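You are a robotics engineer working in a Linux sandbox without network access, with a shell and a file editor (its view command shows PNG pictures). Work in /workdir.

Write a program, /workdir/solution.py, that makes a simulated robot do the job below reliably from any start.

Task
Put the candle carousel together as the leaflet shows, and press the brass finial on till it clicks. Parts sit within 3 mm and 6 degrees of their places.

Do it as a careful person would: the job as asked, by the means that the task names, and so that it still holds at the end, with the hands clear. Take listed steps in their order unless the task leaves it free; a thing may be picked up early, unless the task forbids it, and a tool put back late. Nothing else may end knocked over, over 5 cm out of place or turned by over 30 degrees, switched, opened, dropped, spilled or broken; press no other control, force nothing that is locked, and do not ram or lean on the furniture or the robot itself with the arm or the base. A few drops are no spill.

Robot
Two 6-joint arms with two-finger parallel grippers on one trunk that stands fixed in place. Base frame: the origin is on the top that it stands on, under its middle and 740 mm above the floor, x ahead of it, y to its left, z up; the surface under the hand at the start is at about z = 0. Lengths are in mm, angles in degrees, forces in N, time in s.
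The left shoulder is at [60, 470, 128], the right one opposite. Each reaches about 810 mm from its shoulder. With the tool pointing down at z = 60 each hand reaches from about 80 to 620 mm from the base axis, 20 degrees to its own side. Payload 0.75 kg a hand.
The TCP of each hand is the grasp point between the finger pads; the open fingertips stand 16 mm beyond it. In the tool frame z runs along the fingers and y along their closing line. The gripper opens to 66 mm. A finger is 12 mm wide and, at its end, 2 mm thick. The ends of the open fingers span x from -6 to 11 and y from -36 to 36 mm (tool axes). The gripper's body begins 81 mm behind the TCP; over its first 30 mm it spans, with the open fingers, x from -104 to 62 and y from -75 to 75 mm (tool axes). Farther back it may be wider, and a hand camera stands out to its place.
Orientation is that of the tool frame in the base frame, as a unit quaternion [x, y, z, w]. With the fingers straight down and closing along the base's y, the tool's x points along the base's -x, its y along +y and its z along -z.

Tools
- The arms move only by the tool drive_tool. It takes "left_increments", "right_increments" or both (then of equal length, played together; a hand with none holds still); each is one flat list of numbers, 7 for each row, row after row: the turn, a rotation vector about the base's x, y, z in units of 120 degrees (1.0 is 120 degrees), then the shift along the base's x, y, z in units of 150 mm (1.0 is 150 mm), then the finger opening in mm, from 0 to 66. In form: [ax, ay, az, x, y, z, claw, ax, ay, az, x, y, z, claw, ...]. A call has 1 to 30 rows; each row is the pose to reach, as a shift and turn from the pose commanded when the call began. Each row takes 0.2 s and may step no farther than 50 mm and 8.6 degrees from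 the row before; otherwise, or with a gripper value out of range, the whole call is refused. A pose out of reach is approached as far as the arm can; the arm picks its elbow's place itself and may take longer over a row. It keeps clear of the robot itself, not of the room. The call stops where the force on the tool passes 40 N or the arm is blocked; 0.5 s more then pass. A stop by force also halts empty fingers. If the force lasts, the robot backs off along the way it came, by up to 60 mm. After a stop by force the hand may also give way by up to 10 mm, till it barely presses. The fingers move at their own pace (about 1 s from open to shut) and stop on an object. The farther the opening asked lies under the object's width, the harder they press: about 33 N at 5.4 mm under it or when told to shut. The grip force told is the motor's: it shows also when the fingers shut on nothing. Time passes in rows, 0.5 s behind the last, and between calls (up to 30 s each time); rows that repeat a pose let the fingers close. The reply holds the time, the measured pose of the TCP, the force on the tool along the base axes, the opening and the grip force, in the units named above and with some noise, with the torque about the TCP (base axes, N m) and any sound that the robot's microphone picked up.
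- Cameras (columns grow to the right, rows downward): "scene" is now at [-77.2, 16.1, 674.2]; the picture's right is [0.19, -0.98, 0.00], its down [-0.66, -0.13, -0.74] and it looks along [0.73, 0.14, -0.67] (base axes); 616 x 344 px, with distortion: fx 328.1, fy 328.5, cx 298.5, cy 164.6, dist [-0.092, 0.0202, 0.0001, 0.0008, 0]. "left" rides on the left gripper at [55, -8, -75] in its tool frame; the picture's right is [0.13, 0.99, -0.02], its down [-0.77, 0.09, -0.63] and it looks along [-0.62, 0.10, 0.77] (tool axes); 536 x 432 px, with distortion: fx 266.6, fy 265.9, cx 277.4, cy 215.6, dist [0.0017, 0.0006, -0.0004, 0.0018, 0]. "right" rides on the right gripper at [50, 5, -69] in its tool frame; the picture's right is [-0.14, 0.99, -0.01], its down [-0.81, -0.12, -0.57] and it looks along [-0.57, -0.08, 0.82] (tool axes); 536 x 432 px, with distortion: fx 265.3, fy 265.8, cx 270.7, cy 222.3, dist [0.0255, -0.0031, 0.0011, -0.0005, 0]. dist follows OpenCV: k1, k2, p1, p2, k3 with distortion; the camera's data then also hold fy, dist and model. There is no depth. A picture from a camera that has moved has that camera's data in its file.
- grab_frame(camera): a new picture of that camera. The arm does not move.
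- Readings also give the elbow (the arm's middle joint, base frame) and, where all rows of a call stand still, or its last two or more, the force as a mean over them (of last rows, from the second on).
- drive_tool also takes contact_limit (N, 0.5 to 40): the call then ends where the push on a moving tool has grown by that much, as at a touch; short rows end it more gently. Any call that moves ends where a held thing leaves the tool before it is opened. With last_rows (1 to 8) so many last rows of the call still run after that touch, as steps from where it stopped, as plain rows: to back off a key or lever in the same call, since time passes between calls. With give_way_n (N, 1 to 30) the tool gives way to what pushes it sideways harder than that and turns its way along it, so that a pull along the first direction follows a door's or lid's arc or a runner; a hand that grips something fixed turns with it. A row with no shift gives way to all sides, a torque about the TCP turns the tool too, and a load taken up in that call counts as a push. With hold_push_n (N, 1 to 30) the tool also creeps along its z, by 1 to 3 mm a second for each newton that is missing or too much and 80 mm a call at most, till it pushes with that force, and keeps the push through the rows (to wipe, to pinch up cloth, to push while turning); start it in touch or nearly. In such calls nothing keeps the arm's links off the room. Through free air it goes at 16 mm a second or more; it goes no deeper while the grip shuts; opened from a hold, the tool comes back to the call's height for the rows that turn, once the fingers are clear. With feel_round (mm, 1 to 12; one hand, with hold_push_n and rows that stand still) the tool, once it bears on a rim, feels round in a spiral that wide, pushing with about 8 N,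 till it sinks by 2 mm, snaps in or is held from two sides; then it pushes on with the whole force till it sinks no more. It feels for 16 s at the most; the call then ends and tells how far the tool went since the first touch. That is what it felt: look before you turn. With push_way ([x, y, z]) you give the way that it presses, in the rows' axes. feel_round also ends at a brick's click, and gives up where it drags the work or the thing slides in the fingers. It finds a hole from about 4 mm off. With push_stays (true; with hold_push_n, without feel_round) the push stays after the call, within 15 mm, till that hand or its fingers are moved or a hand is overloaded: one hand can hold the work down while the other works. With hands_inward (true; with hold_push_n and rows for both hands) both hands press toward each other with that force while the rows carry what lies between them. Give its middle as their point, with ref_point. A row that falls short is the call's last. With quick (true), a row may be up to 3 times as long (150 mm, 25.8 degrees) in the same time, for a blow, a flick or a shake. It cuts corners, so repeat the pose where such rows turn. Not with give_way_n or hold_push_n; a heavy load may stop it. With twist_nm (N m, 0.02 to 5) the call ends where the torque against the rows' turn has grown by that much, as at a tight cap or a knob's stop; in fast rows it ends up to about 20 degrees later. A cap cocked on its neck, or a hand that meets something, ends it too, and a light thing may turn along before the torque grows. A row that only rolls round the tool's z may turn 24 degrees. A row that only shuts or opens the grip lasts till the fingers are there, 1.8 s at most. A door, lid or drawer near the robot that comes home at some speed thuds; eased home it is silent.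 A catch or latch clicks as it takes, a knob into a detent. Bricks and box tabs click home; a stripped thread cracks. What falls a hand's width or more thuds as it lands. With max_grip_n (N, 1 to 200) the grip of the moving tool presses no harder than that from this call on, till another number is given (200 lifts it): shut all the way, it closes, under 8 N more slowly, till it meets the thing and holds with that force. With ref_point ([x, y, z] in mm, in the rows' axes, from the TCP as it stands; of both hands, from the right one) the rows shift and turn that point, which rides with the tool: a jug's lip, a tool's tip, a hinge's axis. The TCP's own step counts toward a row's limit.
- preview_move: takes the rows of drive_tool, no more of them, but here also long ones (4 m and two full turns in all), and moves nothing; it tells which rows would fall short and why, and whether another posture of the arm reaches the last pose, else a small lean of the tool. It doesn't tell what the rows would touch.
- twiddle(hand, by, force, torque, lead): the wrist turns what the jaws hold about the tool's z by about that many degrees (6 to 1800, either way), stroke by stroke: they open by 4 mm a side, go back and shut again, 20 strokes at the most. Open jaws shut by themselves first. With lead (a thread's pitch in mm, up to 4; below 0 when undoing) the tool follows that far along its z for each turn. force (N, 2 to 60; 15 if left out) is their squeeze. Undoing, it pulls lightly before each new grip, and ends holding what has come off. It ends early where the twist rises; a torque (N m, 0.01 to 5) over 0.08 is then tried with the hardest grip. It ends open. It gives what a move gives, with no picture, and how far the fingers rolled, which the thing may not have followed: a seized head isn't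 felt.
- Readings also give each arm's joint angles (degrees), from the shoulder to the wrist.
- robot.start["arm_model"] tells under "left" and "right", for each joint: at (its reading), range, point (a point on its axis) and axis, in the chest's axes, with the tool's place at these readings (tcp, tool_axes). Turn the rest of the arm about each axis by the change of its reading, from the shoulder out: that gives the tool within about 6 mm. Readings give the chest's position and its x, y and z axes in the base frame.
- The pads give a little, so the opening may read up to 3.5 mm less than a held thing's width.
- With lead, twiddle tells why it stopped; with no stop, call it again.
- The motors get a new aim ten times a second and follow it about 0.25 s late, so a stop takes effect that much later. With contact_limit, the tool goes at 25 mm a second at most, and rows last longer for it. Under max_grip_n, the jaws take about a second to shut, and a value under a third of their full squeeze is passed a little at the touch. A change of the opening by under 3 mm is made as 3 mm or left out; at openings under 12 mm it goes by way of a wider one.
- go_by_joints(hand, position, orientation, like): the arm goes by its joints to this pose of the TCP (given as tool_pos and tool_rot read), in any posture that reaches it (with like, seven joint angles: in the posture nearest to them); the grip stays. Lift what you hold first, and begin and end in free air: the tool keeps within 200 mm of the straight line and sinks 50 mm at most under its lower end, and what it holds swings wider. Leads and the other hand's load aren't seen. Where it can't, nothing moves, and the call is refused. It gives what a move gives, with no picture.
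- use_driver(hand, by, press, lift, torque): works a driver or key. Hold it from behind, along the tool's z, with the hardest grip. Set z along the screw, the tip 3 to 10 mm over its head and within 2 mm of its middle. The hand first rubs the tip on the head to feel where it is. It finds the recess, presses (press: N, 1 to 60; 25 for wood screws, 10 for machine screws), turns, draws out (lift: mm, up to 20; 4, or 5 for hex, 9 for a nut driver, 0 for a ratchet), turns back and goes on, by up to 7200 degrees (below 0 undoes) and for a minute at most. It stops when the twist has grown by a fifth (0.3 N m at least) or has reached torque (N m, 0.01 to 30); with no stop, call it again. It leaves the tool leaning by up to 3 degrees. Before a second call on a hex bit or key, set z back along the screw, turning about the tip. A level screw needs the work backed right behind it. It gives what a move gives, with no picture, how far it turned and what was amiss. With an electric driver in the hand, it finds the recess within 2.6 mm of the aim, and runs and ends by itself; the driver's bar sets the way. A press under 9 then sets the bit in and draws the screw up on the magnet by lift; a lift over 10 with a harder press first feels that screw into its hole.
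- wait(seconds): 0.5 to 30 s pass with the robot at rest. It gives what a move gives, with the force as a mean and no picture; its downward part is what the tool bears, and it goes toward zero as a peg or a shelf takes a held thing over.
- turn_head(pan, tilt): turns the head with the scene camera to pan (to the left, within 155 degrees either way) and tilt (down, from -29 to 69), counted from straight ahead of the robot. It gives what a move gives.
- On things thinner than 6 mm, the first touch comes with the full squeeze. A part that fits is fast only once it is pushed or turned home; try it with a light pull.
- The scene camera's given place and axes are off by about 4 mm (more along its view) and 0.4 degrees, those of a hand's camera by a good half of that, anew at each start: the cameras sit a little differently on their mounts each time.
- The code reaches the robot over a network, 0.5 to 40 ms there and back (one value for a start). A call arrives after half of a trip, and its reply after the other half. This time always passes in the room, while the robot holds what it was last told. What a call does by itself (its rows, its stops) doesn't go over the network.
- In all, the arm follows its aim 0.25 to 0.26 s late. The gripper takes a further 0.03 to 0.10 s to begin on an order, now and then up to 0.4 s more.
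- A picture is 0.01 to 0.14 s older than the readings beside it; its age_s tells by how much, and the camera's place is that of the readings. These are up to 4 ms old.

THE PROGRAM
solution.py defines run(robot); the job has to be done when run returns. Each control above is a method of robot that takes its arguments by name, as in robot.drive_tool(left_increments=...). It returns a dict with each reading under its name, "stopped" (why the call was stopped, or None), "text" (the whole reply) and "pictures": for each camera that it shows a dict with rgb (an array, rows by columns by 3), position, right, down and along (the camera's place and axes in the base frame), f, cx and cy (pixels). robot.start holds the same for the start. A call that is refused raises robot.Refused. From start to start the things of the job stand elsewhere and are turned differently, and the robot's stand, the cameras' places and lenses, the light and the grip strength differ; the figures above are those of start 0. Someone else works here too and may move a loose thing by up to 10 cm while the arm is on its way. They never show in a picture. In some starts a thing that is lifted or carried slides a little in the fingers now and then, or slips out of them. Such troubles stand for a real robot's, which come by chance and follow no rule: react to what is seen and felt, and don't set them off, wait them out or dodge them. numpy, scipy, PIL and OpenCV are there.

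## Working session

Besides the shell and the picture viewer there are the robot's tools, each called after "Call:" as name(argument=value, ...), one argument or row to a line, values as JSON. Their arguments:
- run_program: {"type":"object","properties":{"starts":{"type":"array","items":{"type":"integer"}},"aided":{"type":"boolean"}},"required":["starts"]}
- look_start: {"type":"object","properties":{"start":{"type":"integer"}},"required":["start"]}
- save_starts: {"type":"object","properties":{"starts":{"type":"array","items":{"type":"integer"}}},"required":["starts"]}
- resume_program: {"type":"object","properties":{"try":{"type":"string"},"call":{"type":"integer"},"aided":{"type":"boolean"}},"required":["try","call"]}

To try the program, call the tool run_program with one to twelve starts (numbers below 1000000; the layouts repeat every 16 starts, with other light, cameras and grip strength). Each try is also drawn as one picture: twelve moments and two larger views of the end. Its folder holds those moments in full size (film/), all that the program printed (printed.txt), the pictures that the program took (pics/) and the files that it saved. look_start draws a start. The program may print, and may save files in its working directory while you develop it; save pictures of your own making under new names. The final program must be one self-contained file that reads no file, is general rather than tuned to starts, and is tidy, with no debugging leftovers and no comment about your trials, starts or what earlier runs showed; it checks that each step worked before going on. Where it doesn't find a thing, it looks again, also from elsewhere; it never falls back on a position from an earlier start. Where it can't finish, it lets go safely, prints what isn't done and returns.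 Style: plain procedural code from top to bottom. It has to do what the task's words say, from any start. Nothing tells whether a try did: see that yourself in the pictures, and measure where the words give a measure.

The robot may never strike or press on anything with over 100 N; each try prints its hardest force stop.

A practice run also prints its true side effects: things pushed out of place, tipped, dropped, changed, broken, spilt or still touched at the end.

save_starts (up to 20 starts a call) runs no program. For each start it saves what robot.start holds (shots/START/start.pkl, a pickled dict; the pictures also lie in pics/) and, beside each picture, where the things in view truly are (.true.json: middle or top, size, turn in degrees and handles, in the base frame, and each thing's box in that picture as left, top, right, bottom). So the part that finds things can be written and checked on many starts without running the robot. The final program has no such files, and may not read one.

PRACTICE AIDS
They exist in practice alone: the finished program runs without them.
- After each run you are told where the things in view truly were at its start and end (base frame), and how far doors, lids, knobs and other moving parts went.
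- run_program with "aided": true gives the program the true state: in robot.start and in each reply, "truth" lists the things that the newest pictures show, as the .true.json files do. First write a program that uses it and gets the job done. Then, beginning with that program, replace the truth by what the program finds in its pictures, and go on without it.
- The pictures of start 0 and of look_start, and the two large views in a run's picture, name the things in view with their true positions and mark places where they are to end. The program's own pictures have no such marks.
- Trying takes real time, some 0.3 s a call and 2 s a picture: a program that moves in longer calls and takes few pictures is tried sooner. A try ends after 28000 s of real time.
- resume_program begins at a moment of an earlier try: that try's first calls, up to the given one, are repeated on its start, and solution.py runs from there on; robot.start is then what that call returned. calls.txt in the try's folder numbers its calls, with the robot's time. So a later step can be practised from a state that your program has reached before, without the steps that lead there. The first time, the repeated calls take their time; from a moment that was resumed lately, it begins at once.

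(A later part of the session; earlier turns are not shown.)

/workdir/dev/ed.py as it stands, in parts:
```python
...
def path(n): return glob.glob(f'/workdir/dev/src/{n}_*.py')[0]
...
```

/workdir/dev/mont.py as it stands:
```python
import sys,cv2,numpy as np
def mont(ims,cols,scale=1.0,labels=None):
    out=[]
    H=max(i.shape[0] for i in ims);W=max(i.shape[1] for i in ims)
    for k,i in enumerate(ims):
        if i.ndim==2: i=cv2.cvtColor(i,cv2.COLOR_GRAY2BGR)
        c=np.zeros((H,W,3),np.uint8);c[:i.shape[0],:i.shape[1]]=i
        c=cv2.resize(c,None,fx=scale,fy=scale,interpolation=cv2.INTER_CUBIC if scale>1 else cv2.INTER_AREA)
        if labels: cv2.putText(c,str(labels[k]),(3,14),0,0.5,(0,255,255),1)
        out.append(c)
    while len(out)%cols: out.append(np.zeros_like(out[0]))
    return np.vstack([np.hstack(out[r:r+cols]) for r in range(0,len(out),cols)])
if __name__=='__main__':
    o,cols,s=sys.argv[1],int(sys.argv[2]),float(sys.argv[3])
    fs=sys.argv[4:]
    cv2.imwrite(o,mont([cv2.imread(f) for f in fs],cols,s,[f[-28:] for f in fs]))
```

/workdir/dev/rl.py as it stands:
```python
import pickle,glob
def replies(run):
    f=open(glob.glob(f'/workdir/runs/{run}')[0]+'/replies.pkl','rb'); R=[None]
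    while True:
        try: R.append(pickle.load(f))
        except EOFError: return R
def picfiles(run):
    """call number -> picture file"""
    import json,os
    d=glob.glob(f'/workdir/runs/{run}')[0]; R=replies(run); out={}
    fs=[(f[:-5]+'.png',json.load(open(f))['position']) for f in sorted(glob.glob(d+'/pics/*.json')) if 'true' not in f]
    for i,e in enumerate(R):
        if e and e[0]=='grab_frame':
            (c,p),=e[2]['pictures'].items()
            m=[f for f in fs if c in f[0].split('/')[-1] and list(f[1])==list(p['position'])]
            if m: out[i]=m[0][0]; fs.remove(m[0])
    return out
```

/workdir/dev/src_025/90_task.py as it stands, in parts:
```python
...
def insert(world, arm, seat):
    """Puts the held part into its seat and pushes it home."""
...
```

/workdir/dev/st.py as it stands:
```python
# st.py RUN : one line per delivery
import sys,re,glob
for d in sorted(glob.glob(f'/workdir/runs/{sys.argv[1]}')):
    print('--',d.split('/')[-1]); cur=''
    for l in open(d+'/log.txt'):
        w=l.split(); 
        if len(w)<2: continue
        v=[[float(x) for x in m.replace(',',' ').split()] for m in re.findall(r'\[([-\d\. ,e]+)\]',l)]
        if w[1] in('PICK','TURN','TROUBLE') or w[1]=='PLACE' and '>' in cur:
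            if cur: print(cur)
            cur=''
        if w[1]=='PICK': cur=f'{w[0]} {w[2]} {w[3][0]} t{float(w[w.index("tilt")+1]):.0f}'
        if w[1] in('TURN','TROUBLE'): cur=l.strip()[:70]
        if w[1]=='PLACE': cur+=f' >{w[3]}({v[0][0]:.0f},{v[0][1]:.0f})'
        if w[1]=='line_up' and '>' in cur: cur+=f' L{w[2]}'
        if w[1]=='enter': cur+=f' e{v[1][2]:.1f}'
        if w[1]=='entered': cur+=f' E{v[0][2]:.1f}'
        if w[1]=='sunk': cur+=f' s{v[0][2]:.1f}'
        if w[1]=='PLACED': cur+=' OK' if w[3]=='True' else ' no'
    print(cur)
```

```bash
cd /workdir && cat dev/lib.py dev/head.py dev/mk.sh dev/drops.py dev/ed.py; ls runs | tail -30
```

```text
# dev: load the program's sources + helpers
import sys,glob,pickle,json,time,os,copy
os.environ.setdefault('OMP_NUM_THREADS','1'); os.environ.setdefault('OPENBLAS_NUM_THREADS','1')
sys.path.insert(0,'/workdir/dev')
for f in sorted(glob.glob('/workdir/dev/src/*.py')): exec(compile(open(f).read(),f,'exec'))
from mont import mont
np.set_printoptions(precision=2,suppress=True,linewidth=170); cv2.setNumThreads(1)
SC=np.array([0.9702, 1.0955, 1.0056, 1.0739, 1.0433, 1.0585, 1.0462, 1.0195, 0.9737, 1.0246, 0.9927, 1.0282, 1.0179, 0.9927, 1.023, 0.9702])*.9535
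def survey_log(s): return pickle.load(open(glob.glob(f'/workdir/runs/00[78]_start{s}/log.pkl')[0],'rb'))
TN={'carousel base':'base','spindle turntable':'spindle','toadstool':'toadstool','little fir tree':'tree','turned pillar':'pillar','little candle':'candle','top cross':'cross','vane hub':'hub','carousel vane':'vane'}
def truth(s):
    out=[]
    for f in glob.glob(f'/workdir/shots/{s}/pics/*.true.json')+glob.glob(f'/workdir/shots/{s+16}/pics/*.true.json'):
        for t in json.load(open(f))['things']:
            t['name']=TN.get(t['name'],t['name'])
            if not any(o['name']==t['name'] and norm(np.array(o['centre'])-t['centre'])<3 for o in out): out.append(t)
    return out
def draw(world,view,things=None,k=1.0,crop=None,size=300,dots=True):
    im=np.ascontiguousarray(view.picture['rgb'][...,::-1]); H,W=im.shape[:2]; mid=np.array([W/2,H/2]); out=(int(W*k),int(H*k))
    if crop is not None:
        Q=apply(inverse(place_of(view)),np.array(crop[0],float)); mid=project(view,Q); k=size/(2*crop[1]*view.picture['f']/max(Q[2],30)); out=(size,size)
    if view.arm is not None: k=-k
    A=np.array([[k,0,out[0]/2-k*mid[0]],[0,k,out[1]/2-k*mid[1]]]); im=cv2.warpAffine(im,A,out,flags=cv2.INTER_CUBIC)
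    im=np.clip(im*(235/max(np.percentile(im,99),60)),0,255).astype(np.uint8)
    for t in (things or [b for b in world.bodies if b.known]) if dots else ():
        uv=project(view,apply(inverse(place_of(view))@place_of(t),t.shape.point[showing(world,view,t)]))
        for p in uv: cv2.circle(im,tuple(((A@np.r_[p,1])*16).round().astype(int).tolist()),10,(255,0,0) if t.name[-4:] in('tray','flet') else (0,255,0),-1,cv2.LINE_AA,4)
    return im
def out(ims,cols,name='a',**kw): cv2.imwrite(f'/workdir/tmp/{name}.png',mont(ims,cols,**kw))
NOTES=[]
def note(*a): NOTES.append(a)
def fmt(a): return ' '.join(f'{x:.2f}' if isinstance(x,(float,np.floating)) else str(x) for x in a)
COL={GREEN:(60,160,60),ORANGE:(0,140,255),RED:(50,50,200),WALNUT:(50,60,90),WHITE:(235,235,235),BRASS:(30,170,200),WOOD:(120,170,210),GREY:(128,128,128)}
def load(s):
    return pickle.load(open(f'/workdir/tmp/world{s}.pkl','rb'))
def ortho(w,az=0,el=90,mid=(480,0,0),k=.6,size=(700,330),bulk=None,only=None):
    im=np.full((size[1],size[0],3),(200,170,150),np.uint8); R=(turn(Z,az)@turn(Y,el))[:3,:3]  # x=view dir
    P=[];C=[];Rr=[]
    for b in w.bodies:
        if b.known and (only is None or b.name in only):
            p=apply(place_of(b),b.shape.skin); c=np.array([COL[i] for i in b.shape.paint])*(0.75 if 'tray' in b.name else 1)*(0.8+0.2*np.sin(p[:,2:]/6)); P.append(p);C.append(c);Rr.append(np.full(len(p),6 if b.name=='leaflet' else 2.4 if 'tray' in b.name else 1.3))
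    if bulk is not None: P.append(bulk[:,:3]);C.append(np.full((len(bulk),3),60)+np.random.default_rng(0).integers(0,50,(len(bulk),1)));Rr.append(bulk[:,3])
    P=(np.vstack(P)-mid)@R;C=np.vstack(C);Rr=np.hstack(Rr)
    for i in np.argsort(-P[:,0]): cv2.circle(im,(int((size[0]/2-k*P[i,1])*16),int((size[1]/2-k*P[i,2])*16)),int(Rr[i]*k*16),C[i].tolist(),-1,cv2.LINE_AA,4)
    return im
def fresh(s):
    """planner test world from the old search results"""
    o=load(s); st=o.robot.start; w=new_world(Record(wait=lambda **k:st,grab_frame=lambda camera:st),0); w.robot=None; correct(w,np.r_[o.size-1,np.zeros(6*SLOTS)]); w.table.pose=o.table.pose; w.table_edges=o.table_edges
    for b,c in zip(*(sorted(x.bodies,key=lambda b:b.name) for x in (w,o))):
        b.pose,b.known=c.pose,c.known
        if b.name=='vane' and b.pose[2,2]<0: b.pose=b.pose@shift(Z*5.7)@turn(X,180)@shift(-Z*5.7)
    if s in(2,12): w.bodies[1].pose=w.bodies[1].pose@shift(X*65*w.size)
    for b in w.parts:
        if b.name in('pillar','candle') and b.pose[2,2]<.9: b.known=False
    for b in w.parts:
        if not b.known:
            b.pose=inverse(w.table.pose)@seat_pose(free_seats(w,b.name,RACKS)[0]) if b.name in RACKS else shift([560,520,9])@turn(Z,170)@turn(Y,87); b.known=True
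    for a in w.arms: a.reading=np.array([0,-35,128,0,72,0.]); a.pose=frames(a,posture(a))[-1]
    return w
def undump(pattern):
    w,views=pickle.load(open(sorted(glob.glob(f'/workdir/runs/{pattern}*.pkl'))[0],'rb'))
    for v in w.views: v.colours={}; developed(v)
    return w,views
def snapshot(*a): pass
def dump(*a): pass
_SH={}
def moment(pattern):
    """world and views from a replay dump: moment('023_start120/w/1089_held')"""
    f=pattern if pattern.startswith('/') else sorted(glob.glob(f'/workdir/runs/{pattern}*.pkl'))[0]
    w,views=pickle.load(open(f,'rb'))
    if not _SH: _SH.update({k:make() for k,make in SHAPES.items()})
    for k,s in w.shapes.items():
        vars(s).update(vars(_SH[k]))
        if k not in FIXED_SIZE:
            for field in ("point","offsets","centres","radii","corners","skin","middle","radius"): setattr(s,field,getattr(s,field)*w.size)
    for v in w.views+[a.lens for a in w.arms]: v.picture['rgb']=cv2.imread(v.picture['file'])[...,::-1].copy()
    for v in views: v.colours={}; developed(v)
    return w,views


# ---- dev aids
import pickle,time,sys
np.set_printoptions(precision=2,suppress=True,linewidth=250)
DEV=Record(log=None,calls=0,pics=0,t=0,snaps=0,motion=[],replies=None,t0=time.time(),steps=0)
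def note(*a):
    if DEV.log is None: DEV.log=open('log.txt','w')
    if a[0]=='motion': DEV.motion.append(a[1:]); return
    print(f'#{DEV.calls}',*[f'{x:.2f}' if isinstance(x,(float,np.floating)) else x for x in a],file=DEV.log,flush=True)
def watched(robot):
    DEV.replies=open('replies.pkl','wb')
    def wrap_(name):
        def call(**kw):
            DEV.calls+=1
            try: r=getattr(robot,name)(**kw)
            except robot.Refused as e: pickle.dump((name,kw,str(e)),DEV.replies); raise
            DEV.t=r.get('t',DEV.t)
            ex=[l for l in r.get('text','').split('\n') if l and not l.startswith(('left_','right_','chest','head','t:')) and 'allow a turn' not in l]
            if ex and name!='grab_frame': note('  text',ex)
            slim=dict(r); slim['pictures']={k:{a:b for a,b in p.items() if a!='rgb'} for k,p in r.get('pictures',{}).items()}; name=='grab_frame' or slim.pop('truth',None)
            pickle.dump((name,kw,slim),DEV.replies); DEV.replies.flush(); return r
        return call
    return Record(start=robot.start,Refused=robot.Refused,**{n:wrap_(n) for n in('drive_tool','go_by_joints','grab_frame','wait','turn_head')})
def snapshot(world,tag,views,part=None):
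    ims=[]
    for view in views:
        im=np.ascontiguousarray(view.picture['rgb'][...,::-1]); H,W=im.shape[:2]; mid=np.array([W/2,H/2]); k=.75; size=(400,320)
        if part is not None:
            Q=apply(inverse(place_of(view)),(middle_of(part)+place_of(part)[:3,3])/2); mid=project(view,Q); k=min(4,320/(2*(part.shape.radius*.8+20)*view.picture['f']/max(Q[2],30))); size=(320,320)
        if view.arm is not None: k=-k
        A=np.array([[k,0,size[0]/2-k*mid[0]],[0,k,size[1]/2-k*mid[1]]]); im=cv2.warpAffine(im,A,size,flags=cv2.INTER_CUBIC)
        for t in [b for b in world.bodies if b.known and b.name!='leaflet' and (part is None or norm(middle_of(b)-middle_of(part))<b.shape.radius+part.shape.radius+10)]:
            for p in project(view,apply(inverse(place_of(view))@place_of(t),t.shape.point[showing(world,view,t,200)])):
                cv2.circle(im,tuple(((A@np.r_[p,1])*16).round().astype(int).tolist()),8,(0,255,0) if t is part or part is None and t.name not in FURNITURE else (255,120,0),-1,cv2.LINE_AA,4)
        cv2.putText(im,f'{DEV.calls} {tag}',(3,14),0,.5,(0,255,255),1); ims.append(im)
    if len(ims)>4: ims+=[ims[0]*0]*(-len(ims)%4); im=np.vstack([np.hstack(ims[i:i+4]) for i in range(0,len(ims),4)])
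    else: im=np.hstack(ims)
    with open('snaps.pkl','ab') as f: pickle.dump((DEV.calls,tag,part and part.name,cv2.imencode('.jpg',im,[1,88])[1].tobytes()),f)
def dump(world,tag,views=()):
    r,world.robot=world.robot,None; keep=[(v.light,v.grain,v.colours) for v in world.views]; asp={n:f.aspects for n,f in world.shapes.items()}
    for v in world.views: v.light=v.grain=v.colours=None
    pickle.dump((world,list(views)),open(f'world_{DEV.calls:04d}_{tag}.pkl','wb')); world.robot=r
    for v,k in zip(world.views,keep): v.light,v.grain,v.colours=k
def checkpoint(world):
    DEV.steps+=1
    note('=== step',DEV.steps,'t',DEV.t,'real',round(time.time()-DEV.t0),'cpu',round(time.process_time()),'size',world.size*100,'seated',sum(bool(p.seat) for p in world.parts),'unknown',[b.name for b in world.bodies if not b.known])
    pickle.dump(DEV.motion,open('motion.pkl','wb'))
    if DEV.steps>LIMIT: raise Trouble('limit')
LIMIT=999
#!/bin/bash
# mk.sh [extra python]: dev build ;  mk.sh final: stripped build
cd /workdir
if [ "$1" = final ]; then cat dev/src/*.py | grep -v '# DEV$' > solution.py; else cat dev/src/*.py dev/head.py > solution.py; echo "$1" >> solution.py; fi
python3 -c "import ast;ast.parse(open('solution.py').read())"; wc -l solution.py
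_swing=swing
def swing(world,arm,joints):
    if not hasattr(DEV,'drops'):
        DEV.rng=np.random.default_rng(int(abs(world.robot.start['pictures']['scene']['position'][0])*1000+abs(world.robot.start['left_tool_pos'][1])*10) if world.robot.start else 0)
        DEV.drops=list(DEV.rng.choice(['spindle','tree','toadstool','pillar','pillar','pillar','candle','candle','candle','cross','hub','vane','vane','vane','finial'],3,replace=False)); print('drops',*DEV.drops)
    if arm.load and arm.load.name in DEV.drops and DEV.rng.random()<.5:
        DEV.drops.remove(arm.load.name); _swing(world,arm,posture(arm)+(joints-posture(arm))*DEV.rng.random())
        note('DROP',arm.load.name,middle_of(arm.load).round()); print('DROP',arm.load.name,middle_of(arm.load).round())
        set_claw(world,arm,arm.gap+10); set_claw(world,arm,0)
    _swing(world,arm,joints)
# tiny editing helpers: sub(file, old, new) ; fn(file, name, newtext) replaces a top-level function
import glob,re
def path(n): return glob.glob(f'/workdir/dev/src/{n}_*.py')[0]
def sub(n,old,new):
    s=open(path(n)).read(); assert s.count(old)==1,(s.count(old),old); open(path(n),'w').write(s.replace(old,new))
def fn(n,name,new):
    s=open(path(n)).read(); m=re.search(rf'^def {name}\(.*?(?=^\S|\Z)',s,re.S|re.M); assert m,name
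    open(path(n),'w').write(s[:m.start()]+(new.strip('\n')+'\n\n\n' if new else '')+s[m.end():])
022_start114
022_start115
022_start116
022_start117
022_start118
022_start119
023_start120
023_start121
023_start122
023_start123
023_start124
023_start125
023_start126
023_start127
024_start128
024_start129
024_start130
024_start131
024_start132
024_start133
024_start134
024_start135
025_start136
025_start137
025_start138
025_start139
025_start140
025_start141
025_start142
025_start143
```

```bash
cd /workdir && cat dev/lg.py dev/sn.py dev/pv.py dev/replay.py; python3 dev/st.py '025_start137' | tail -22
```

```text
# lg.py RUN first last [exclude regex]: log lines
import sys,glob,re
d=glob.glob(f'/workdir/runs/{sys.argv[1]}')[0]; a,b=int(sys.argv[2]),int(sys.argv[3]); ex=sys.argv[4] if len(sys.argv)>4 else '$^'
for l in open(d+'/log.txt'):
    m=re.match(r'#(\d+) ',l)
    if m and a<=int(m[1])<=b and not re.search(ex,l): print(re.sub(r' +',' ',l.rstrip().replace('array',''))[:int(sys.argv[5]) if len(sys.argv)>5 else 190])
# sn.py RUN:call,call RUN:call ... : snapshots -> tmp/a.png
import pickle,cv2,numpy as np,sys,glob
T=[]
for a in sys.argv[1:]:
    run,calls=a.split(':'); calls=[int(c) for c in calls.split(',')]; f=open(glob.glob(f'/workdir/runs/*{run}')[-1]+'/snaps.pkl','rb'); S=[]
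    while True:
        try: S.append(pickle.load(f))
        except EOFError: break
    for c in calls:
        s=min((s for s in S if s[1]!='survey'),key=lambda s:abs(s[0]-c)); im=cv2.imdecode(np.frombuffer(s[3],np.uint8),1); T+=np.split(im,im.shape[1]//320,1)
n=min(4,len(T)); T+=[T[0]*0]*(-len(T)%n); cv2.imwrite('/workdir/tmp/a.png',np.vstack([np.hstack(T[i:i+n]) for i in range(0,len(T),n)]))
# pv.py RUN call... : raw pictures (hand cameras turned upright) -> tmp/a.png
import sys,cv2,numpy as np; sys.path.insert(0,'/workdir/dev')
from rl import *
P=picfiles(sys.argv[1]); ims=[]
for c in map(int,sys.argv[2:]):
    c=min(P,key=lambda k:abs(k-c)); im=cv2.imread(P[c])
    im=cv2.resize(im,(536,432)) if 'scene' in P[c] else im[::-1,::-1].copy(); cv2.putText(im,str(c),(3,14),0,.5,(0,255,255)); ims.append(im)
n=min(3,len(ims)); ims+=[ims[0]*0]*(-len(ims)%n); cv2.imwrite('/workdir/tmp/a.png',np.vstack([np.hstack(ims[i:i+n]) for i in range(0,len(ims),n)]))
# replay.py RUN [last call]: re-runs the run's own solution.py on its recorded replies; dumps world at fetch/deliver/lead/snapshots into RUN/w/
import os; os.environ['OMP_NUM_THREADS']=os.environ['OPENBLAS_NUM_THREADS']='1'
import sys,pickle,glob,cv2,numpy as np,types
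cv2.setNumThreads(1)
d=glob.glob(f'/workdir/runs/{sys.argv[1]}')[0]; last=int(sys.argv[2]) if len(sys.argv)>2 else 99999
f=open(d+'/replies.pkl','rb'); R=[]
while True:
    try: R.append(pickle.load(f))
    except EOFError: break
os.makedirs(d+'/w',exist_ok=True); os.chdir(d+'/w')
class Refused(Exception): pass
n=0; off=0
P=sorted((p for p in glob.glob(d+'/pics/*.png') if '/000_' not in p),key=lambda p:int(p.split('/')[-1].split('_')[0]))
def call(name):
    def c(**kw):
        global n,off
        if n>=min(last,len(R)): print('done',n); sys.exit()
        nm,k,r=R[n]; n+=1
        if nm!=name: print('DIVERGED',n,nm,name); sys.exit()
        for key in k:
            if not isinstance(k[key],str) and (np.shape(k[key])!=np.shape(kw.get(key)) or not np.allclose(k[key],kw[key],atol=.02)):
                off+=1
                if off<4: print('differs',n,key)
        if isinstance(r,str): raise Refused(r)
        if name=='grab_frame':
            cam=kw['camera']; p=P.pop(0); assert cam in p.split('/')[-1]; r['pictures'][cam].update(rgb=cv2.imread(p)[...,::-1].copy(),file=p)
        return r
    return c
robot=types.SimpleNamespace(start={},Refused=Refused,**{k:call(k) for k in('drive_tool','go_by_joints','grab_frame','wait','turn_head')})
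g={'__name__':'sol'}; exec(compile(open(d+'/solution.py').read(),'sol','exec'),g)
def dump(world,tag,views=(),part=None):
    r,world.robot=world.robot,None; rep,world.reply=world.reply,None
    keep=[(v.light,v.grain,v.colours,v.picture) for v in world.views]; sh={k:dict(vars(s)) for k,s in world.shapes.items()}; lens=[a.lens.picture for a in world.arms]
    slim=lambda p:{k:x for k,x in p.items() if k!='rgb'}
    for v in world.views: v.light=v.grain=v.colours=None; v.picture=slim(v.picture)
    for a in world.arms: a.lens.picture=slim(a.lens.picture)
    for s in world.shapes.values(): vars(s).clear()
    world.subject=part
    pickle.dump((world,list(views)),open(f'{n:04d}_{tag}_{part.name if part else ""}.pkl','wb')); world.robot,world.reply=r,rep
    for v,k in zip(world.views,keep): v.light,v.grain,v.colours,v.picture=k
    for a,p in zip(world.arms,lens): a.lens.picture=p
    for k,s in world.shapes.items(): vars(s).update(sh[k])
g['snapshot']=dump; g['dump']=lambda w,tag,views=():dump(w,tag+'0',views)
cp=g['checkpoint']; g['checkpoint']=lambda w:(cp(w),dump(w,'step'))
g['run'](robot); print('finished',n,'differences',off)
#728 cross r t24 >base(385,49)
#745 TROUBLE the cross is not seen in the hand >table(293,-352)
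#763 TROUBLE the cross is not where it was put
#775 cross r t2
#794 TROUBLE a move stopped short: stopped in row 1 (right hand): the 
#811 cross r t3 >table(310,-371) no
#830 cross r t6 >table(287,-353) no
#848 cross r t2 >table(302,-368) no
#864 cross r t0 >table(300,-348)
#886 TROUBLE the cross is not where it was put
#900 cross r t4 >table(313,-375)
#932 TROUBLE the cross is not where it was put
#946 cross r t2 >table(296,-371) no
#962 cross r t7
#983 TROUBLE a move stopped short: stopped in row 1 (right hand): the 
#997 cross r t0 >table(303,-381) no
#1016 cross r t30
#1026 TROUBLE a move stopped short: stopped in row 3 (right hand): the
#1041 cross r t1 >table(286,-344)
#1072 TROUBLE the cross is not where it was put
#1084 cross r t1 >table(296,-364)
#1100 TROUBLE the cross is not where it was put
```

```bash
cd /workdir && python3 dev/lg.py 025_start137 715 860 'still|spin|twin|settle|track (base|pillar t|vane t|spindle|tree|toad)' 200
```

```text
#716 swing right [ 0. -29. 108. 0. 81. 0.] err [-0.03 -0.11 0.26 0.03 -0.13 0.1 ]
#717 swing left [ 0. -29. 108. 0. 81. 0.] err [ 0.12 -0.22 -0.17 -0.24 0.15 0.26]
#719 swing left [-60. 21. 68. -3. 86. -69.] err [-0.02 0.1 -0.16 -0.27 0.24 -0.54]
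#721 swing left [-52. 20. 64. -26. 84. -70.] err [-0.04 0.01 -0.23 0.17 0.06 -0.17]
#722 swing left [-22. 18. 68. -50. 82. -34.] err [ 0.05 0.04 -0.28 -0.14 0.23 -0.03]
#723 swing left [-22. 24. 79. -54. 82. -10.] err [-0.07 0.04 -0.2 -0.1 -0.12 -0.36]
#725 swing right [ 46. 30. 59. -9. 79. -55.] err [-0. 0.09 -0.02 -0.05 0.15 0.19]
#727 swing left [-12. 0. 105. -3. 74. 80.] err [ 0.05 -0.16 0.01 0.42 -0.17 0.28]
#728 track candle True 0.81 122 [ 0.03 0.02 0.42 -0.52 0.72 0.31]
#728 track candle True 0.78 110 [0.04 0.05 0.2 0.01 0.35 0.14]
#728 track candle True 0.86 121 [ 0.01 -0.04 0.01 0.7 0.16 -0.41]
#728 track candle True 0.83 102 [ 0.1 0.01 0.27 -0.28 0.37 0.17]
#728 track pillar True 0.66 354 [-0.17 0.52 -0.11 -0.1 0.04 -0.07]
#728 track pillar True 0.63 239 [-0.11 -0.21 -0.06 0.19 -0.1 0.38]
#728 track pillar True 0.67 310 [ 0.02 0.2 -0.1 -0.09 0.04 -0.49]
#728 track pillar True 0.67 343 [ 0.06 0.11 -0.07 0.02 0.17 -0.03]
#728 PICK cross right [ 558. -138. 12.] 2.99 [ 30. 33. 85. 11. 40. -24.] tilt 24.00 [ -0. -45.12 4.9 ] 47.58 9.07 32.00
#730 swing right [ 30. 30. 82. 10. 46. -22.] err [ 0.09 -0.06 0.1 -0.45 0.31 0.05]
#731 track cross True 0.85 310 [-0.76 3.38 -0.48 -0.05 0.02 4.03]
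#732 glide right [ 5. 2. -34.] err [-1.81 -1.77 -2.76] F [0.6, 1.0, 3.2]
#733 track cross True 0.82 231 [ 0.1 0.34 0.12 0.08 -0. 0.03]
#734 glide right [ 3. 2. -5.] err [-1.07 -0.01 -1.71] F [-5.9, -3.3, 1.1]
#735 line_up 1 [-0.55 0.17 -0.93]
#736 gap 20.50 21.58
#737 glide right [ 0. 0. 22.] err [ 0.15 -0.1 -0.75] F [-0.1, 0.6, -3.5]
#738 glide right [ 0. -0. 14.] err [-0.28 -0.01 -0.75] F [-0.3, -0.3, -5.0]
#738 === step 33 t 1037.40 real 1849 cpu 321 size 98.08 seated 11 unknown []
#739 track cross True 0.70 165 [ 3.82 -0.41 0.45 0.31 -0.36 -5.26]
#739 PLACE cross base [385. 49. 121.] 0.31 [ 48. 38. 54. 20. 74. -57.] 18.70 32.00
#740 swing left [-36. 2. 106. -32. 37. 151.] err [-0. -0.05 -0.07 0.03 0.13 0.12]
#742 swing right [ 40. 38. 34. 18. 83. -22.] err [ 0.01 -0.19 0.77 0.04 -0.63 0.15]
#743 swing right [ 48. 42. 31. 19. 92. -51.] err [-1.89 0.73 -1.17 -0.87 0.48 2.87]
#745 track cross False 0.29 431 [ 0. 0. 0. 0. 0. -0.]
#745 TROUBLE the cross is not seen in the hand
#745 === step 34 t 1043.10 real 1862 cpu 323 size 98.08 seated 11 unknown []
#746 swing left [ 0. -29. 108. 0. 81. 0.] err [ 0.07 -0.01 -0.13 0.47 0.11 -0.37]
#747 swing right [ 0. -29. 108. 0. 81. 0.] err [ 0.08 -0.09 0.16 -0.14 -0.05 0.31]
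#749 swing left [-56. 23. 62. -1. 94. -38.] err [ 0. -0.13 0.09 -0.19 -0.01 -0.56]
#751 swing left [-41. 33. 51. 2. 99. 45.] err [ 0.03 0.18 -0.27 0.58 0.1 0.09]
#753 swing left [-42. 43. 36. -5. 81. 145.] err [-0.07 -0.04 0.19 -0.12 -0.25 0.22]
#755 swing left [ -7. 19. 75. 0. 87. 111.] err [ 0.03 -0.02 -0.15 0.61 -0.1 -0.31]
#756 track candle True 0.82 138 [ 0.02 0.08 0.08 -0.61 0.89 -0.04]
#756 track candle True 0.77 95 [ 0.02 0.03 0.08 -0.09 0.11 0.06]
#756 track candle True 0.73 113 [ 0.12 -0.02 -0.02 0.82 0.26 0.01]
#756 track candle True 0.75 111 [ 0.03 -0.07 0.24 0.03 0.25 0.13]
#756 track pillar True 0.69 343 [-0.02 0.49 -0.09 -0.13 0.01 0.23]
#756 track pillar True 0.65 234 [-0.23 -0.31 -0. 0.07 -0.03 0.08]
#756 track pillar True 0.64 383 [-0.07 0.23 -0.08 -0.07 -0.02 0.05]
#756 track pillar True 0.62 355 [ 0.02 0.08 -0.1 0.07 0.08 -0.05]
#757 track cross True 0.74 164 [-1.82 2.52 7.52 7.94 -0.94 2.39]
#757 PLACE cross table [ 293. -352. 15.] 10.02 [ 8. -0. 133. 22. 48. -159.] 18.35 32.00
#758 swing right [ 8. -5. 131. 20. 54. -155.] err [ 0.05 -0.07 0.11 -0.01 0.13 0.03]
#759 glide right [ -2. -2. -21.] err [-2.03 -0.36 -0.59] F [0.8, 0.1, 2.8]
#760 glide right [ 3. 2. -11.] err [-1.61 -0.21 0.58] F [1.1, -0.6, 4.8]
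#762 glide right [ 1. -14. 47.] err [-0.11 -0.03 -0.08] F [0.6, 0.2, -4.8]
#763 track cross False 0.27 228 [ 0. 0. 0. -0. 0. -0.]
#763 TROUBLE the cross is not where it was put
#763 === step 35 t 1074.30 real 1916 cpu 332 size 98.10 seated 11 unknown ['cross']
#764 swing left [ 0. -29. 108. 0. 81. 0.] err [-0.02 0.13 -0.19 -0.19 0.03 -0.46]
#765 swing right [ 0. -29. 108. 0. 81. 0.] err [-0.08 0.07 -0.12 -0.28 0.17 -0.08]
#768 swing left [-46. 18. 71. -1. 81. 39.] err [ 0.14 -0.17 0.14 -0.52 -0.05 0.19]
#770 swing right [ 42. -36. 144. -41. 51. -44.] err [-0.48 -0.08 -0.12 0.38 0.03 -0.37]
#772 swing right [ 67. 17. 80. -30. 69. -27.] err [ 0.04 0.01 0.17 -0.13 -0.05 0.07]
#774 swing left [-15. 12. 84. -6. 75. 102.] err [ 0.05 0.04 -0.21 -0.31 -0. 0.19]
#775 find cross [ 292. -351. -2.] 1.00 0.87 515 1.21
#775 track candle True 0.79 109 [ 0.04 -0. 0.18 -0.62 0.83 -0.05]
#775 track candle True 0.75 99 [ 0. 0.06 -0.03 -0.15 0.09 0.34]
#775 track candle True 0.81 101 [-0.03 -0.06 -0.05 0.66 0.16 -0.05]
#775 track candle True 0.79 121 [ 0.01 -0.02 0.2 0.03 0.47 0.14]
#775 track pillar True 0.60 331 [-0.21 0.2 -0.09 -0.25 0.05 0.46]
#775 track pillar True 0.63 227 [-0.08 -0.06 -0.18 0.25 -0.09 0.01]
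#775 track pillar True 0.61 333 [ 0.01 0.18 -0.14 -0.1 -0.05 0.39]
#775 track pillar True 0.62 303 [ 0.05 0.04 -0.08 -0.01 0.09 0.07]
#775 PICK cross right [ 291. -351. -6.] 7.07 [ 19. 3. 133. -0. 42. 49.] tilt 2.08 [-0. 44.33 7.86] 47.58 7.02 32.00
#777 swing right [ 19. -3. 130. -0. 51. 49.] err [ 0.11 -0.02 -0.12 -0.03 0.16 -0.03]
#778 track cross True 0.96 221 [ 0.44 0.17 0.08 -0.16 -0.01 -0.26]
#779 glide right [ -0. -1. -35.] err [-0.82 -0.65 -0.59] F [1.0, -0.4, 2.8]
#780 track cross True 0.94 215 [-0.37 0.25 -0.01 0.42 0.13 0.3 ]
#781 glide right [ 1. 1. -7.] err [-1.14 -0.53 0.74] F [-0.7, -0.3, 5.6]
#793 line_up 12 [ 0.71 0.03 -0.76]
#794 text ['stops so far: 1, the hardest at 59 N', 'stopped in row 1 (right hand): the force on the tool passed its limit at 59 N (the readings are from after the stop); the commanded pose is now the 
#794 TROUBLE a move stopped short: stopped in row 1 (right hand): the force on the tool passed its limit at 59 N (the readings are from after the stop); the commanded pose is now the measured one
#794 === step 36 t 1118.80 real 1971 cpu 344 size 98.11 seated 11 unknown []
#795 text ['stops so far: 1, the hardest at 59 N']
#795 swing left [ 0. -29. 108. 0. 81. 0.] err [-0. 0.05 -0.15 0.58 0.08 -0.34]
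#796 text ['stops so far: 1, the hardest at 59 N']
#796 glide right [ 0. 0. 42.] err [3.2 1.83 2.8 ] F [-0.1, 0.0, -4.5]
#797 text ['stops so far: 1, the hardest at 59 N']
#797 swing right [ 0. -29. 108. 0. 81. 0.] err [-0.06 -0.12 0.29 0.23 -0.14 -0.4 ]
#798 text ['heard: thud', 'stops so far: 1, the hardest at 59 N']
#799 text ['stops so far: 1, the hardest at 59 N']
#799 swing left [ 0. -29. 108. 0. 81. 0.] err [ 0.11 -0.02 -0.18 -0.13 0.08 0.24]
#800 text ['stops so far: 1, the hardest at 59 N']
#800 swing right [ 0. -29. 108. 0. 81. 0.] err [ 0.09 0.35 0.03 -0.33 -0.95 0.22]
#802 text ['stops so far: 1, the hardest at 59 N']
#802 swing left [-63. 11. 81. 8. 82. -38.] err [-0.1 -0.16 0.1 0.74 -0.08 -0.67]
#804 text ['stops so far: 1, the hardest at 59 N']
#804 swing right [ 42. 41. 39. -2. 102. -70.] err [-0.03 0.93 -0.21 -0.07 0.28 -0.55]
#806 text ['stops so far: 1, the hardest at 59 N']
#806 swing left [-63. 11. 81. 9. 82. -39.] err [ 0.02 -0.06 -0.11 -0.12 0.07 -0.02]
#807 text ['stops so far: 1, the hardest at 59 N']
#807 swing left [-35. 11. 73. 1. 82. 24.] err [-0.01 -0.06 0.02 -0.15 -0.21 -0.19]
#808 text ['stops so far: 1, the hardest at 59 N']
#808 swing left [-35. 21. 72. 1. 89. 64.] err [ 0.14 0.21 -0.52 0.59 0.39 -0.15]
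#810 text ['stops so far: 1, the hardest at 59 N']
#810 swing right [ 10. 16. 81. 5. 74. -88.] err [-0.07 -0.07 -0. 0.08 -0.93 -0.68]
#811 find cross [ 308. -471. -4.] 0.99 0.80 233 1.11
#811 track candle True 0.81 87 [ 0.06 0.02 -0.03 -0.86 0.76 0.1 ]
#811 track candle True 0.75 92 [ 0.17 0.04 0.18 0.02 -0.06 -0.15]
#811 track candle True 0.83 119 [ 0.01 -0.02 0.14 0.47 -0.03 -0.02]
#811 track candle True 0.81 110 [-0.03 0.02 0.35 0.15 0.31 -0.05]
#811 track pillar True 0.65 275 [-0.09 0.61 -0.16 -0.12 -0.07 -0.69]
#811 track pillar True 0.67 337 [-0.27 -0.25 -0.06 0.2 0. -0.07]
#811 track pillar True 0.59 305 [-0.03 0.07 -0.14 -0.15 -0.04 0.17]
#811 track pillar True 0.63 322 [ 0.12 0.23 -0.1 0.04 0.05 0.02]
#811 PICK cross right [ 305. -469. -5.] 7.80 [ 2. -11. 150. -2. 39. -1.] tilt 2.63 [ 0.01 41.49 7.6 ] 47.59 7.22 32.00
#812 text ['stops so far: 1, the hardest at 59 N']
#813 text ['stops so far: 1, the hardest at 59 N']
#813 swing right [ 2. -19. 146. -1. 51. -2.] err [-0.41 -0.04 -0.19 -0.06 -0.78 -0.25]
#814 track cross True 0.93 262 [-1.42 -0.44 -0.28 0.03 0.36 -0.15]
#815 text ['stops so far: 1, the hardest at 59 N']
#815 glide right [ -3. 0. -35.] err [ 1.4 -0.75 -1.37] F [0.2, 0.2, 4.2]
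#816 track cross True 0.91 240 [ 0.01 -0.27 0.55 0.05 -0.02 0.07]
#817 text ['stops so far: 1, the hardest at 59 N']
#817 glide right [-2. 1. -6.] err [ 2.62 -0.2 0.49] F [-3.2, -1.6, 20.5]
#818 text ['stops so far: 1, the hardest at 59 N']
#819 text ['stops so far: 1, the hardest at 59 N']
#820 text ['stops so far: 1, the hardest at 59 N']
#820 line_up 3 [-0.61 -0.25 -0.65]
#821 text ['stops so far: 1, the hardest at 59 N']
#821 gap 20.50 21.59
#822 text ['stops so far: 1, the hardest at 59 N']
#822 glide right [ 0. 0. 22.] err [-1.44 0.31 -0.76] F [0.2, -0.5, -4.6]
#823 text ['stops so far: 1, the hardest at 59 N']
#823 glide right [ 0. 0. 14.] err [-0.25 0.27 -0.44] F [0.7, -0.9, -5.5]
#823 === step 37 t 1162.30 real 2027 cpu 355 size 98.12 seated 11 unknown []
#824 track cross True 0.82 176 [ 6.06 -1.11 0.19 -0.04 0.21 4.11]
#824 PLACE cross table [ 310. -371. 2.] 4.44 [ 25. 3. 130. 7. 50. 108.] 18.20 32.00
#825 text ['stops so far: 1, the hardest at 59 N']
#825 swing right [ 25. -1. 127. 6. 57. 109.] err [-0.06 0.56 0.24 0.22 0.23 0.09]
#826 text ['stops so far: 1, the hardest at 59 N']
#826 glide right [ 4. -0. -17.] err [ 1.31 0.17 -3.06] F [0.1, 0.6, 1.8]
#827 text ['stops so far: 1, the hardest at 59 N']
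#827 glide right [-1. 1. -8.] err [ 0.83 1.12 -1.96] F [1.1, -0.3, 3.8]
#828 text ['stops so far: 1, the hardest at 59 N']
#829 text ['stops so far: 1, the hardest at 59 N']
#829 glide right [11. -9. 39.] err [-0.58 -1.49 0.04] F [0.0, 0.0, -5.1]
#830 track cross True 0.94 238 [-0.1 0.03 -6.03 -6.03 -4.09 -0.22]
#830 PLACED cross False
#830 === step 38 t 1172.30 real 2041 cpu 357 size 98.12 seated 11 unknown []
#830 PICK cross right [ 312. -369. -5.] 8.32 [ 26. -8. 147. -3. 35. 26.] tilt 6.47 [-44.7 -0. 7.6] 47.59 7.21 32.00
#831 text ['stops so far: 1, the hardest at 59 N']
#832 text ['stops so far: 1, the hardest at 59 N']
#832 swing right [ 26. -16. 143. -2. 46. 25.] err [ 0.24 0.13 -0.14 -0.4 -0.45 0.34]
#833 track cross True 0.92 246 [ 0.21 -0.01 -0.56 -0.18 -0.13 -0.16]
#834 text ['stops so far: 1, the hardest at 59 N']
#834 glide right [ -2. -1. -35.] err [ 1.41 -0.87 -0.67] F [0.0, 0.2, 3.7]
#835 track cross True 0.90 238 [ 0.15 0.06 0.35 0.09 -0.01 -0.02]
#836 text ['stops so far: 1, the hardest at 59 N']
#836 glide right [-2. 1. -7.] err [0.23 0.16 1.15] F [-3.6, -1.9, 23.5]
#836 line_up 0 [-0.26 -0.17 -1.14]
#837 text ['stops so far: 1, the hardest at 59 N']
#837 gap 20.50 21.59
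#838 text ['stops so far: 1, the hardest at 59 N']
#838 glide right [ 0. 0. 22.] err [-0.81 0.07 -0.75] F [0.6, 1.2, -4.6]
#839 text ['stops so far: 1, the hardest at 59 N']
#839 glide right [-0. -0. 14.] err [-0.81 0.93 -0.51] F [0.4, 0.5, -4.2]
#839 === step 39 t 1184.90 real 2056 cpu 359 size 98.12 seated 11 unknown []
#840 track cross True 0.76 171 [ 1.49 -5.03 0.38 0.27 -0.1 -0.32]
#840 PLACE cross table [ 287. -353. 5.] 5.03 [ 33. 0. 132. -2. 45. 151.] 18.07 32.00
#841 text ['stops so far: 1, the hardest at 59 N']
#841 swing right [ 26. -18. 140. -2. 45. 91.] err [-0.19 0.16 -0.1 0.49 0.07 -0.08]
#842 text ['stops so far: 1, the hardest at 59 N']
#842 swing right [ 26. -10. 128. -2. 49. 150.] err [ 0.1 0.42 0.14 -0.37 0.01 -0.27]
#843 text ['stops so far: 1, the hardest at 59 N']
#843 swing right [ 33. -4. 129. -2. 52. 150.] err [-0.38 0.38 -0. 0.35 0.13 -0.13]
#844 text ['stops so far: 1, the hardest at 59 N']
#844 glide right [ -1. 0. -19.] err [ 0.7 -0.08 -2.1 ] F [1.0, 0.7, 1.6]
#845 text ['stops so far: 1, the hardest at 59 N']
#845 glide right [ 1. 1. -9.] err [-0.04 0.04 -2.03] F [0.8, -0.4, 3.7]
#846 text ['stops so far: 1, the hardest at 59 N']
#847 text ['stops so far: 1, the hardest at 59 N']
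#847 glide right [ 0. 0. 42.] err [-0.47 -0.13 -0.95] F [-0.6, 0.0, -4.0]
#848 track cross True 0.89 212 [ 0.78 -0.56 -8.39 -2.6 -8.08 0.02]
#848 PLACED cross False
#848 === step 40 t 1196.80 real 2072 cpu 361 size 98.12 seated 11 unknown []
#848 PICK cross right [ 288. -353. -5.] 8.63 [ 34. -4. 142. -2. 42. 62.] tilt 1.59 [ 0.01 -33.75 7.6 ] 39.59 8.43 32.00
#849 text ['stops so far: 1, the hardest at 59 N']
#850 text ['stops so far: 1, the hardest at 59 N']
#850 swing right [ 34. -11. 138. -1. 52. 62.] err [-0.11 0. -0.22 0.3 -0.24 -0.19]
#851 track cross True 0.93 261 [-0.21 0.67 -0.84 0.38 -0.04 0.02]
#852 text ['stops so far: 1, the hardest at 59 N']
#852 glide right [ -1. -1. -36.] err [ 0.24 0.11 -1.49] F [1.0, -0.5, 3.2]
#853 track cross True 0.92 219 [-0.06 -0.04 0.14 0.04 0.07 -0.04]
#854 text ['stops so far: 1, the hardest at 59 N']
#854 glide right [-0. -0. -6.] err [0.15 0.5 0.46] F [-2.3, -1.9, 11.9]
#854 line_up 0 [-0.19 -0.51 -0.45]
#855 text ['stops so far: 1, the hardest at 59 N']
#855 gap 20.30 21.59
#856 text ['stops so far: 1, the hardest at 59 N']
#856 glide right [ 0. 0. 22.] err [-0.5 -0.01 -0.51] F [-0.5, 0.1, -4.4]
#857 text ['stops so far: 1, the hardest at 59 N']
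#857 glide right [-12. -8. 15.] err [-1.31 0.83 -0.31] F [3.0, 2.9, -2.5]
#857 === step 41 t 1209.70 real 2088 cpu 363 size 98.12 seated 11 unknown []
#858 track cross True 0.85 173 [-0.03 0.04 0.18 -0.05 0.18 0.02]
#858 PLACE cross table [ 302. -368. -1.] 6.10 [ 25. -4. 140. 2. 46. 26.] 18.01 32.00
#859 text ['stops so far: 1, the hardest at 59 N']
#859 swing right [ 25. -9. 138. 1. 54. 26.] err [ 0.04 0.21 0.15 -0.07 0.01 0.19]
#860 text ['stops so far: 1, the hardest at 59 N']
#860 glide right [ 2. 1. -20.] err [ 1.65 -0.34 -0.64] F [0.1, 1.1, 3.6]
```

```bash
cd /workdir && python3 dev/pv.py 025_start137 739 741 744 745 748 757; python3 - <<'E'
import sys; sys.path.insert(0,'/workdir/dev')
from rl import *
R=replies('025_start137')
for i in (741,742):
    print(R[i][0],R[i][1]); print(R[i][2]['text'])
E
```

```text
grab_frame {'camera': 'left'}
taken
go_by_joints {'hand': 'right', 'position': [471.91161617927656, -40.67930671180699, 255.2263094614027], 'orientation': [-0.5539859133769274, 0.7916046295166684, 0.17393571806376182, 0.19028421975916274], 'like': [40.405923485112005, 37.17167532241888, 0.0, 33.88293977909851, 17.531451913545595, 84.56305304627756, -27.438949615405345]}
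t: 1042.0
left_tool_pos: [410.3, 135.0, 200.3]
left_tool_rot: [0.913, 0.114, 0.134, 0.368]
left_contact_force: [0.5, 0.1, 2.9]
left_ft_torque: [0.06, 0.09, -0.09]
left_finger_gap: 66.0
left_gripper_force: 0.0
left_joint angles: [36.0, 1.1, 0.0, 106.0, 34.5, 35.0, -151.7]
left_elbow: [113.0, 431.8, 427.0]
right_tool_pos: [473.8, -42.2, 245.4]
right_tool_rot: [-0.551, 0.796, 0.171, 0.183]
right_contact_force: [-8.0, -8.2, -4.9]
right_ft_torque: [0.03, -0.14, -0.11]
right_finger_gap: 20.5
right_gripper_force: 26.8
right_joint angles: [40.3, 37.4, 0.0, 35.2, 17.2, 84.1, -27.4]
right_elbow: [234.9, -322.0, 329.9]
chest position: [0.1, -0.1, 127.9]
chest axes: [[1.0, 0.0, 0.0], [0.0, 1.0, 0.0], [0.0, 0.0, 1.0]]
head pan, tilt: [0.8, 50.0]
```

View /workdir/tmp/a.png

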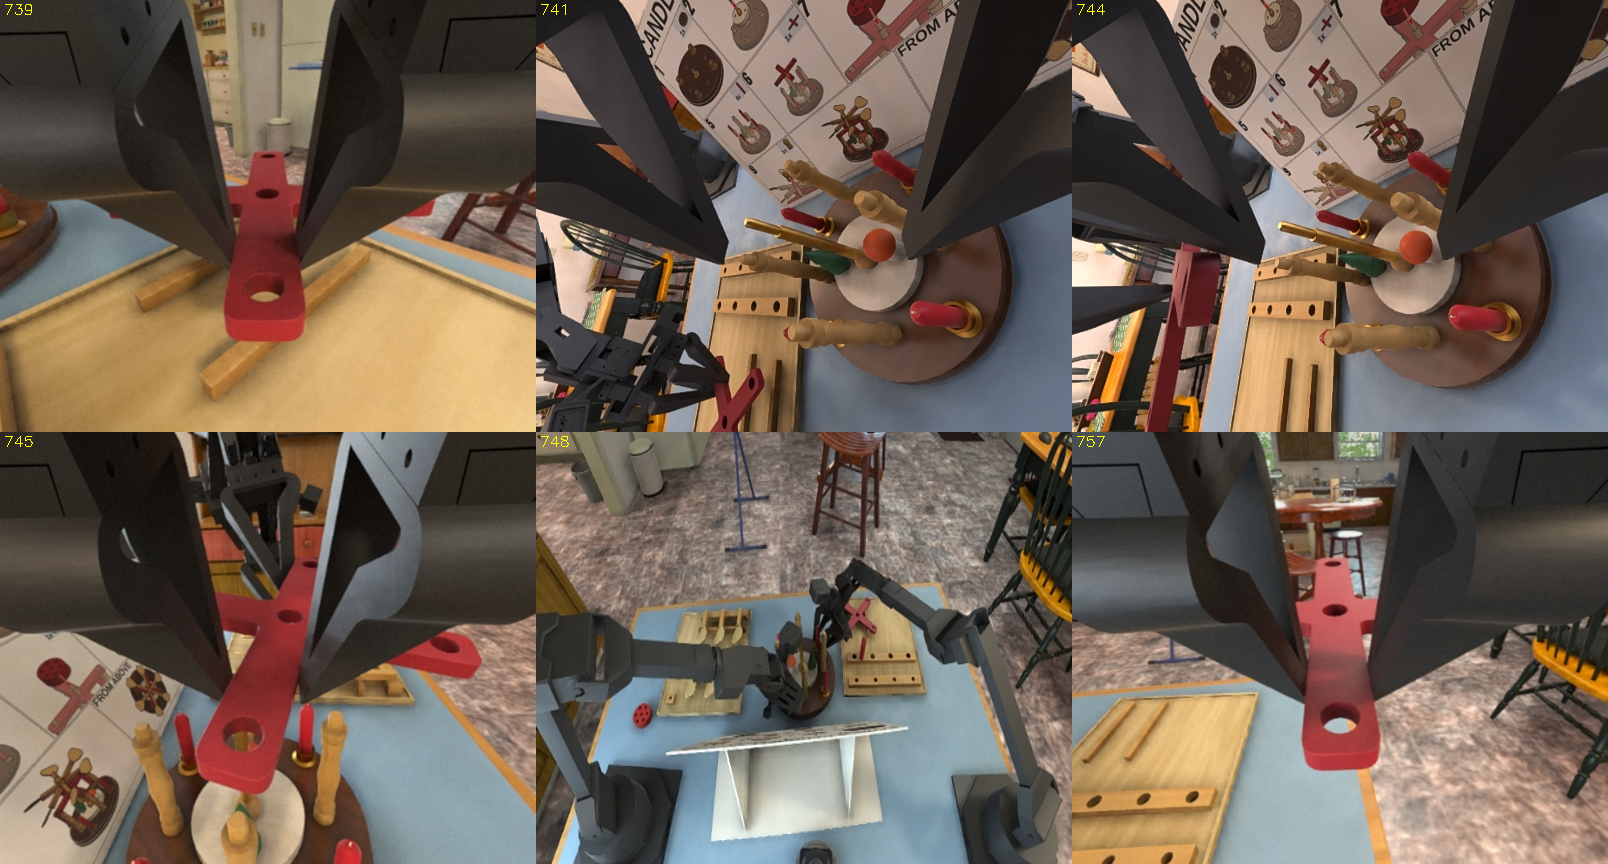

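```bash
cd /workdir && cat dev/rl.py; python3 - <<'E'
import sys; sys.path.insert(0,'/workdir/dev')
from rl import *
P=picfiles('025_start137')
for k in sorted(P):
    if 715<k<760: print(k,P[k])
R=replies('025_start137')
for i in range(744,749): print(i+1,R[i][0],R[i][2].get('t'),R[i][2].get('left_joint angles'),R[i][2].get('right_joint angles'), {k:v.get('age_s') for k,v in R[i][2]['pictures'].items()})
E
python3 dev/st.py '025_start137' | head -24; cat runs/025_start137/printed.txt | head -20
```

```text
import pickle,glob
def replies(run):
    f=open(glob.glob(f'/workdir/runs/{run}')[0]+'/replies.pkl','rb'); R=[None]
    while True:
        try: R.append(pickle.load(f))
        except EOFError: return R
def picfiles(run):
    """call number -> picture file"""
    import json,os
    d=glob.glob(f'/workdir/runs/{run}')[0]; R=replies(run); out={}
    fs=[(f[:-5]+'.png',json.load(open(f))['position']) for f in sorted(glob.glob(d+'/pics/*.json')) if 'true' not in f]
    for i,e in enumerate(R):
        if e and e[0]=='grab_frame':
            (c,p),=e[2]['pictures'].items()
            m=[f for f in fs if c in f[0].split('/')[-1] and list(f[1])==list(p['position'])]
            if m: out[i]=m[0][0]; fs.remove(m[0])
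    return out
718 /workdir/runs/025_start137/pics/609_scene.png
720 /workdir/runs/025_start137/pics/768_left.png
724 /workdir/runs/025_start137/pics/772_left.png
726 /workdir/runs/025_start137/pics/774_right.png
728 /workdir/runs/025_start137/pics/776_left.png
731 /workdir/runs/025_start137/pics/779_right.png
733 /workdir/runs/025_start137/pics/781_right.png
739 /workdir/runs/025_start137/pics/787_right.png
741 /workdir/runs/025_start137/pics/789_left.png
744 /workdir/runs/025_start137/pics/792_left.png
745 /workdir/runs/025_start137/pics/793_right.png
748 /workdir/runs/025_start137/pics/689_scene.png
750 /workdir/runs/025_start137/pics/798_left.png
752 /workdir/runs/025_start137/pics/800_left.png
754 /workdir/runs/025_start137/pics/802_left.png
756 /workdir/runs/025_start137/pics/804_left.png
757 /workdir/runs/025_start137/pics/805_right.png
745 grab_frame None None None {'left': 0.034}
746 grab_frame None None None {'right': 0.037}
747 go_by_joints 1046.8 [-0.4, -29.4, 0.0, 108.0, 2.1, 78.6, 0.4] [48.2, 42.2, 0.0, 31.1, 17.8, 93.8, -56.1] {}
748 go_by_joints 1049.1 [-0.4, -29.4, 0.0, 108.0, 2.0, 78.7, 0.4] [0.1, -29.3, 0.0, 108.6, -1.4, 82.3, -4.9] {}
749 grab_frame None None None {'scene': 0.052}
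-- 025_start137
#55 spindle r t36 >base(390,95) L13 e-5.2 E-5.2 s0.3 OK
#105 tree l t24 >spindle(367,75) L3 e-5.4 E-5.2 s0.0 OK
#143 toadstool l t18 >spindle(412,114) L1 e-2.9 e-6.3 E-5.6 s0.7 OK
#180 pillar l t42 >base(342,138)
#196 TROUBLE the other hand finds no place to watch from
#210 pillar r t42 >base(439,51) L13 e-3.3 E-3.4 s-0.0 OK
#256 pillar r t42 >base(347,46) L3 e-3.8 E-3.7 s0.1 OK
#293 pillar r t36 >base(341,138) L2 e-3.9 E-3.7 s0.3 OK
#327 TURN base -70.00 [ -5. -50.] 10.59 [('left', array([-37.,  13., 1
#353 TROUBLE no grip reaches the pillar
#382 pillar r t66 >base(452,27) L1 e-6.0 E-5.9 s0.2 OK
#417 candle r t12 >base(315,7)
#436 TROUBLE the candle slipped out of the fingers
#448 candle r t18 >base(315,7) L13 e-1.2 e-4.5 E-4.5 s2.2 s0.7 OK
#502 candle r t18 >base(429,-29) L2 e-1.0 e-2.2 e-5.3 E-5.2 s1.8 s0.4 OK
#543 TURN base 70.00 [-5.  0.] 12.58 [('left', array([-36.,  51.,  49.
#566 candle r t18 >base(298,44) L9 e-2.9 e-5.0 E-5.0 s1.7 s0.5 OK
#620 TURN base 56.00 [ 0. -4.] 14.25 [('left', array([-40.,  19., 105.
#644 candle l t48 >base(315,96)
#661 TROUBLE the other hand finds no place to watch from >base(315,96) L11 e-1.9 e-4.3 E-4.5 s1.7 s0.1 OK
#728 cross r t24 >base(385,49)
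#745 TROUBLE the cross is not seen in the hand >table(293,-352)
#763 TROUBLE the cross is not where it was put
drops candle pillar hub
Looking again, as the other hand finds no place to watch from.
DROP pillar [395. -52. 137.]
Looking again, as no grip reaches the pillar.
DROP candle [ 430. -135.  115.]
Looking again, as the candle slipped out of the fingers.
Looking again, as the other hand finds no place to watch from.
Looking again, as the cross is not seen in the hand.
Looking again, as the cross is not where it was put.
Looking again, as a move stopped short: stopped in row 1 (right hand): the force on the tool passed its limit at 59 N (the readings are from after the stop); the commanded pose is now the measured one.
Looking again, as the cross is not where it was put.
Looking again, as the cross is not where it was put.
Looking again, as a move stopped short: stopped in row 1 (right hand): the force on the tool passed its limit at 68 N (the readings are from after the stop); the commanded pose is now the measured one.
Looking again, as a move stopped short: stopped in row 3 (right hand): the force on the tool passed its limit at 40 N (the readings are from after the stop); the commanded pose is now the measured one.
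Looking again, as the cross is not where it was put.
Looking again, as the cross is not where it was put.
Not fitted: cross, hub, vane, vane, vane, vane, vane, vane, finial.
```

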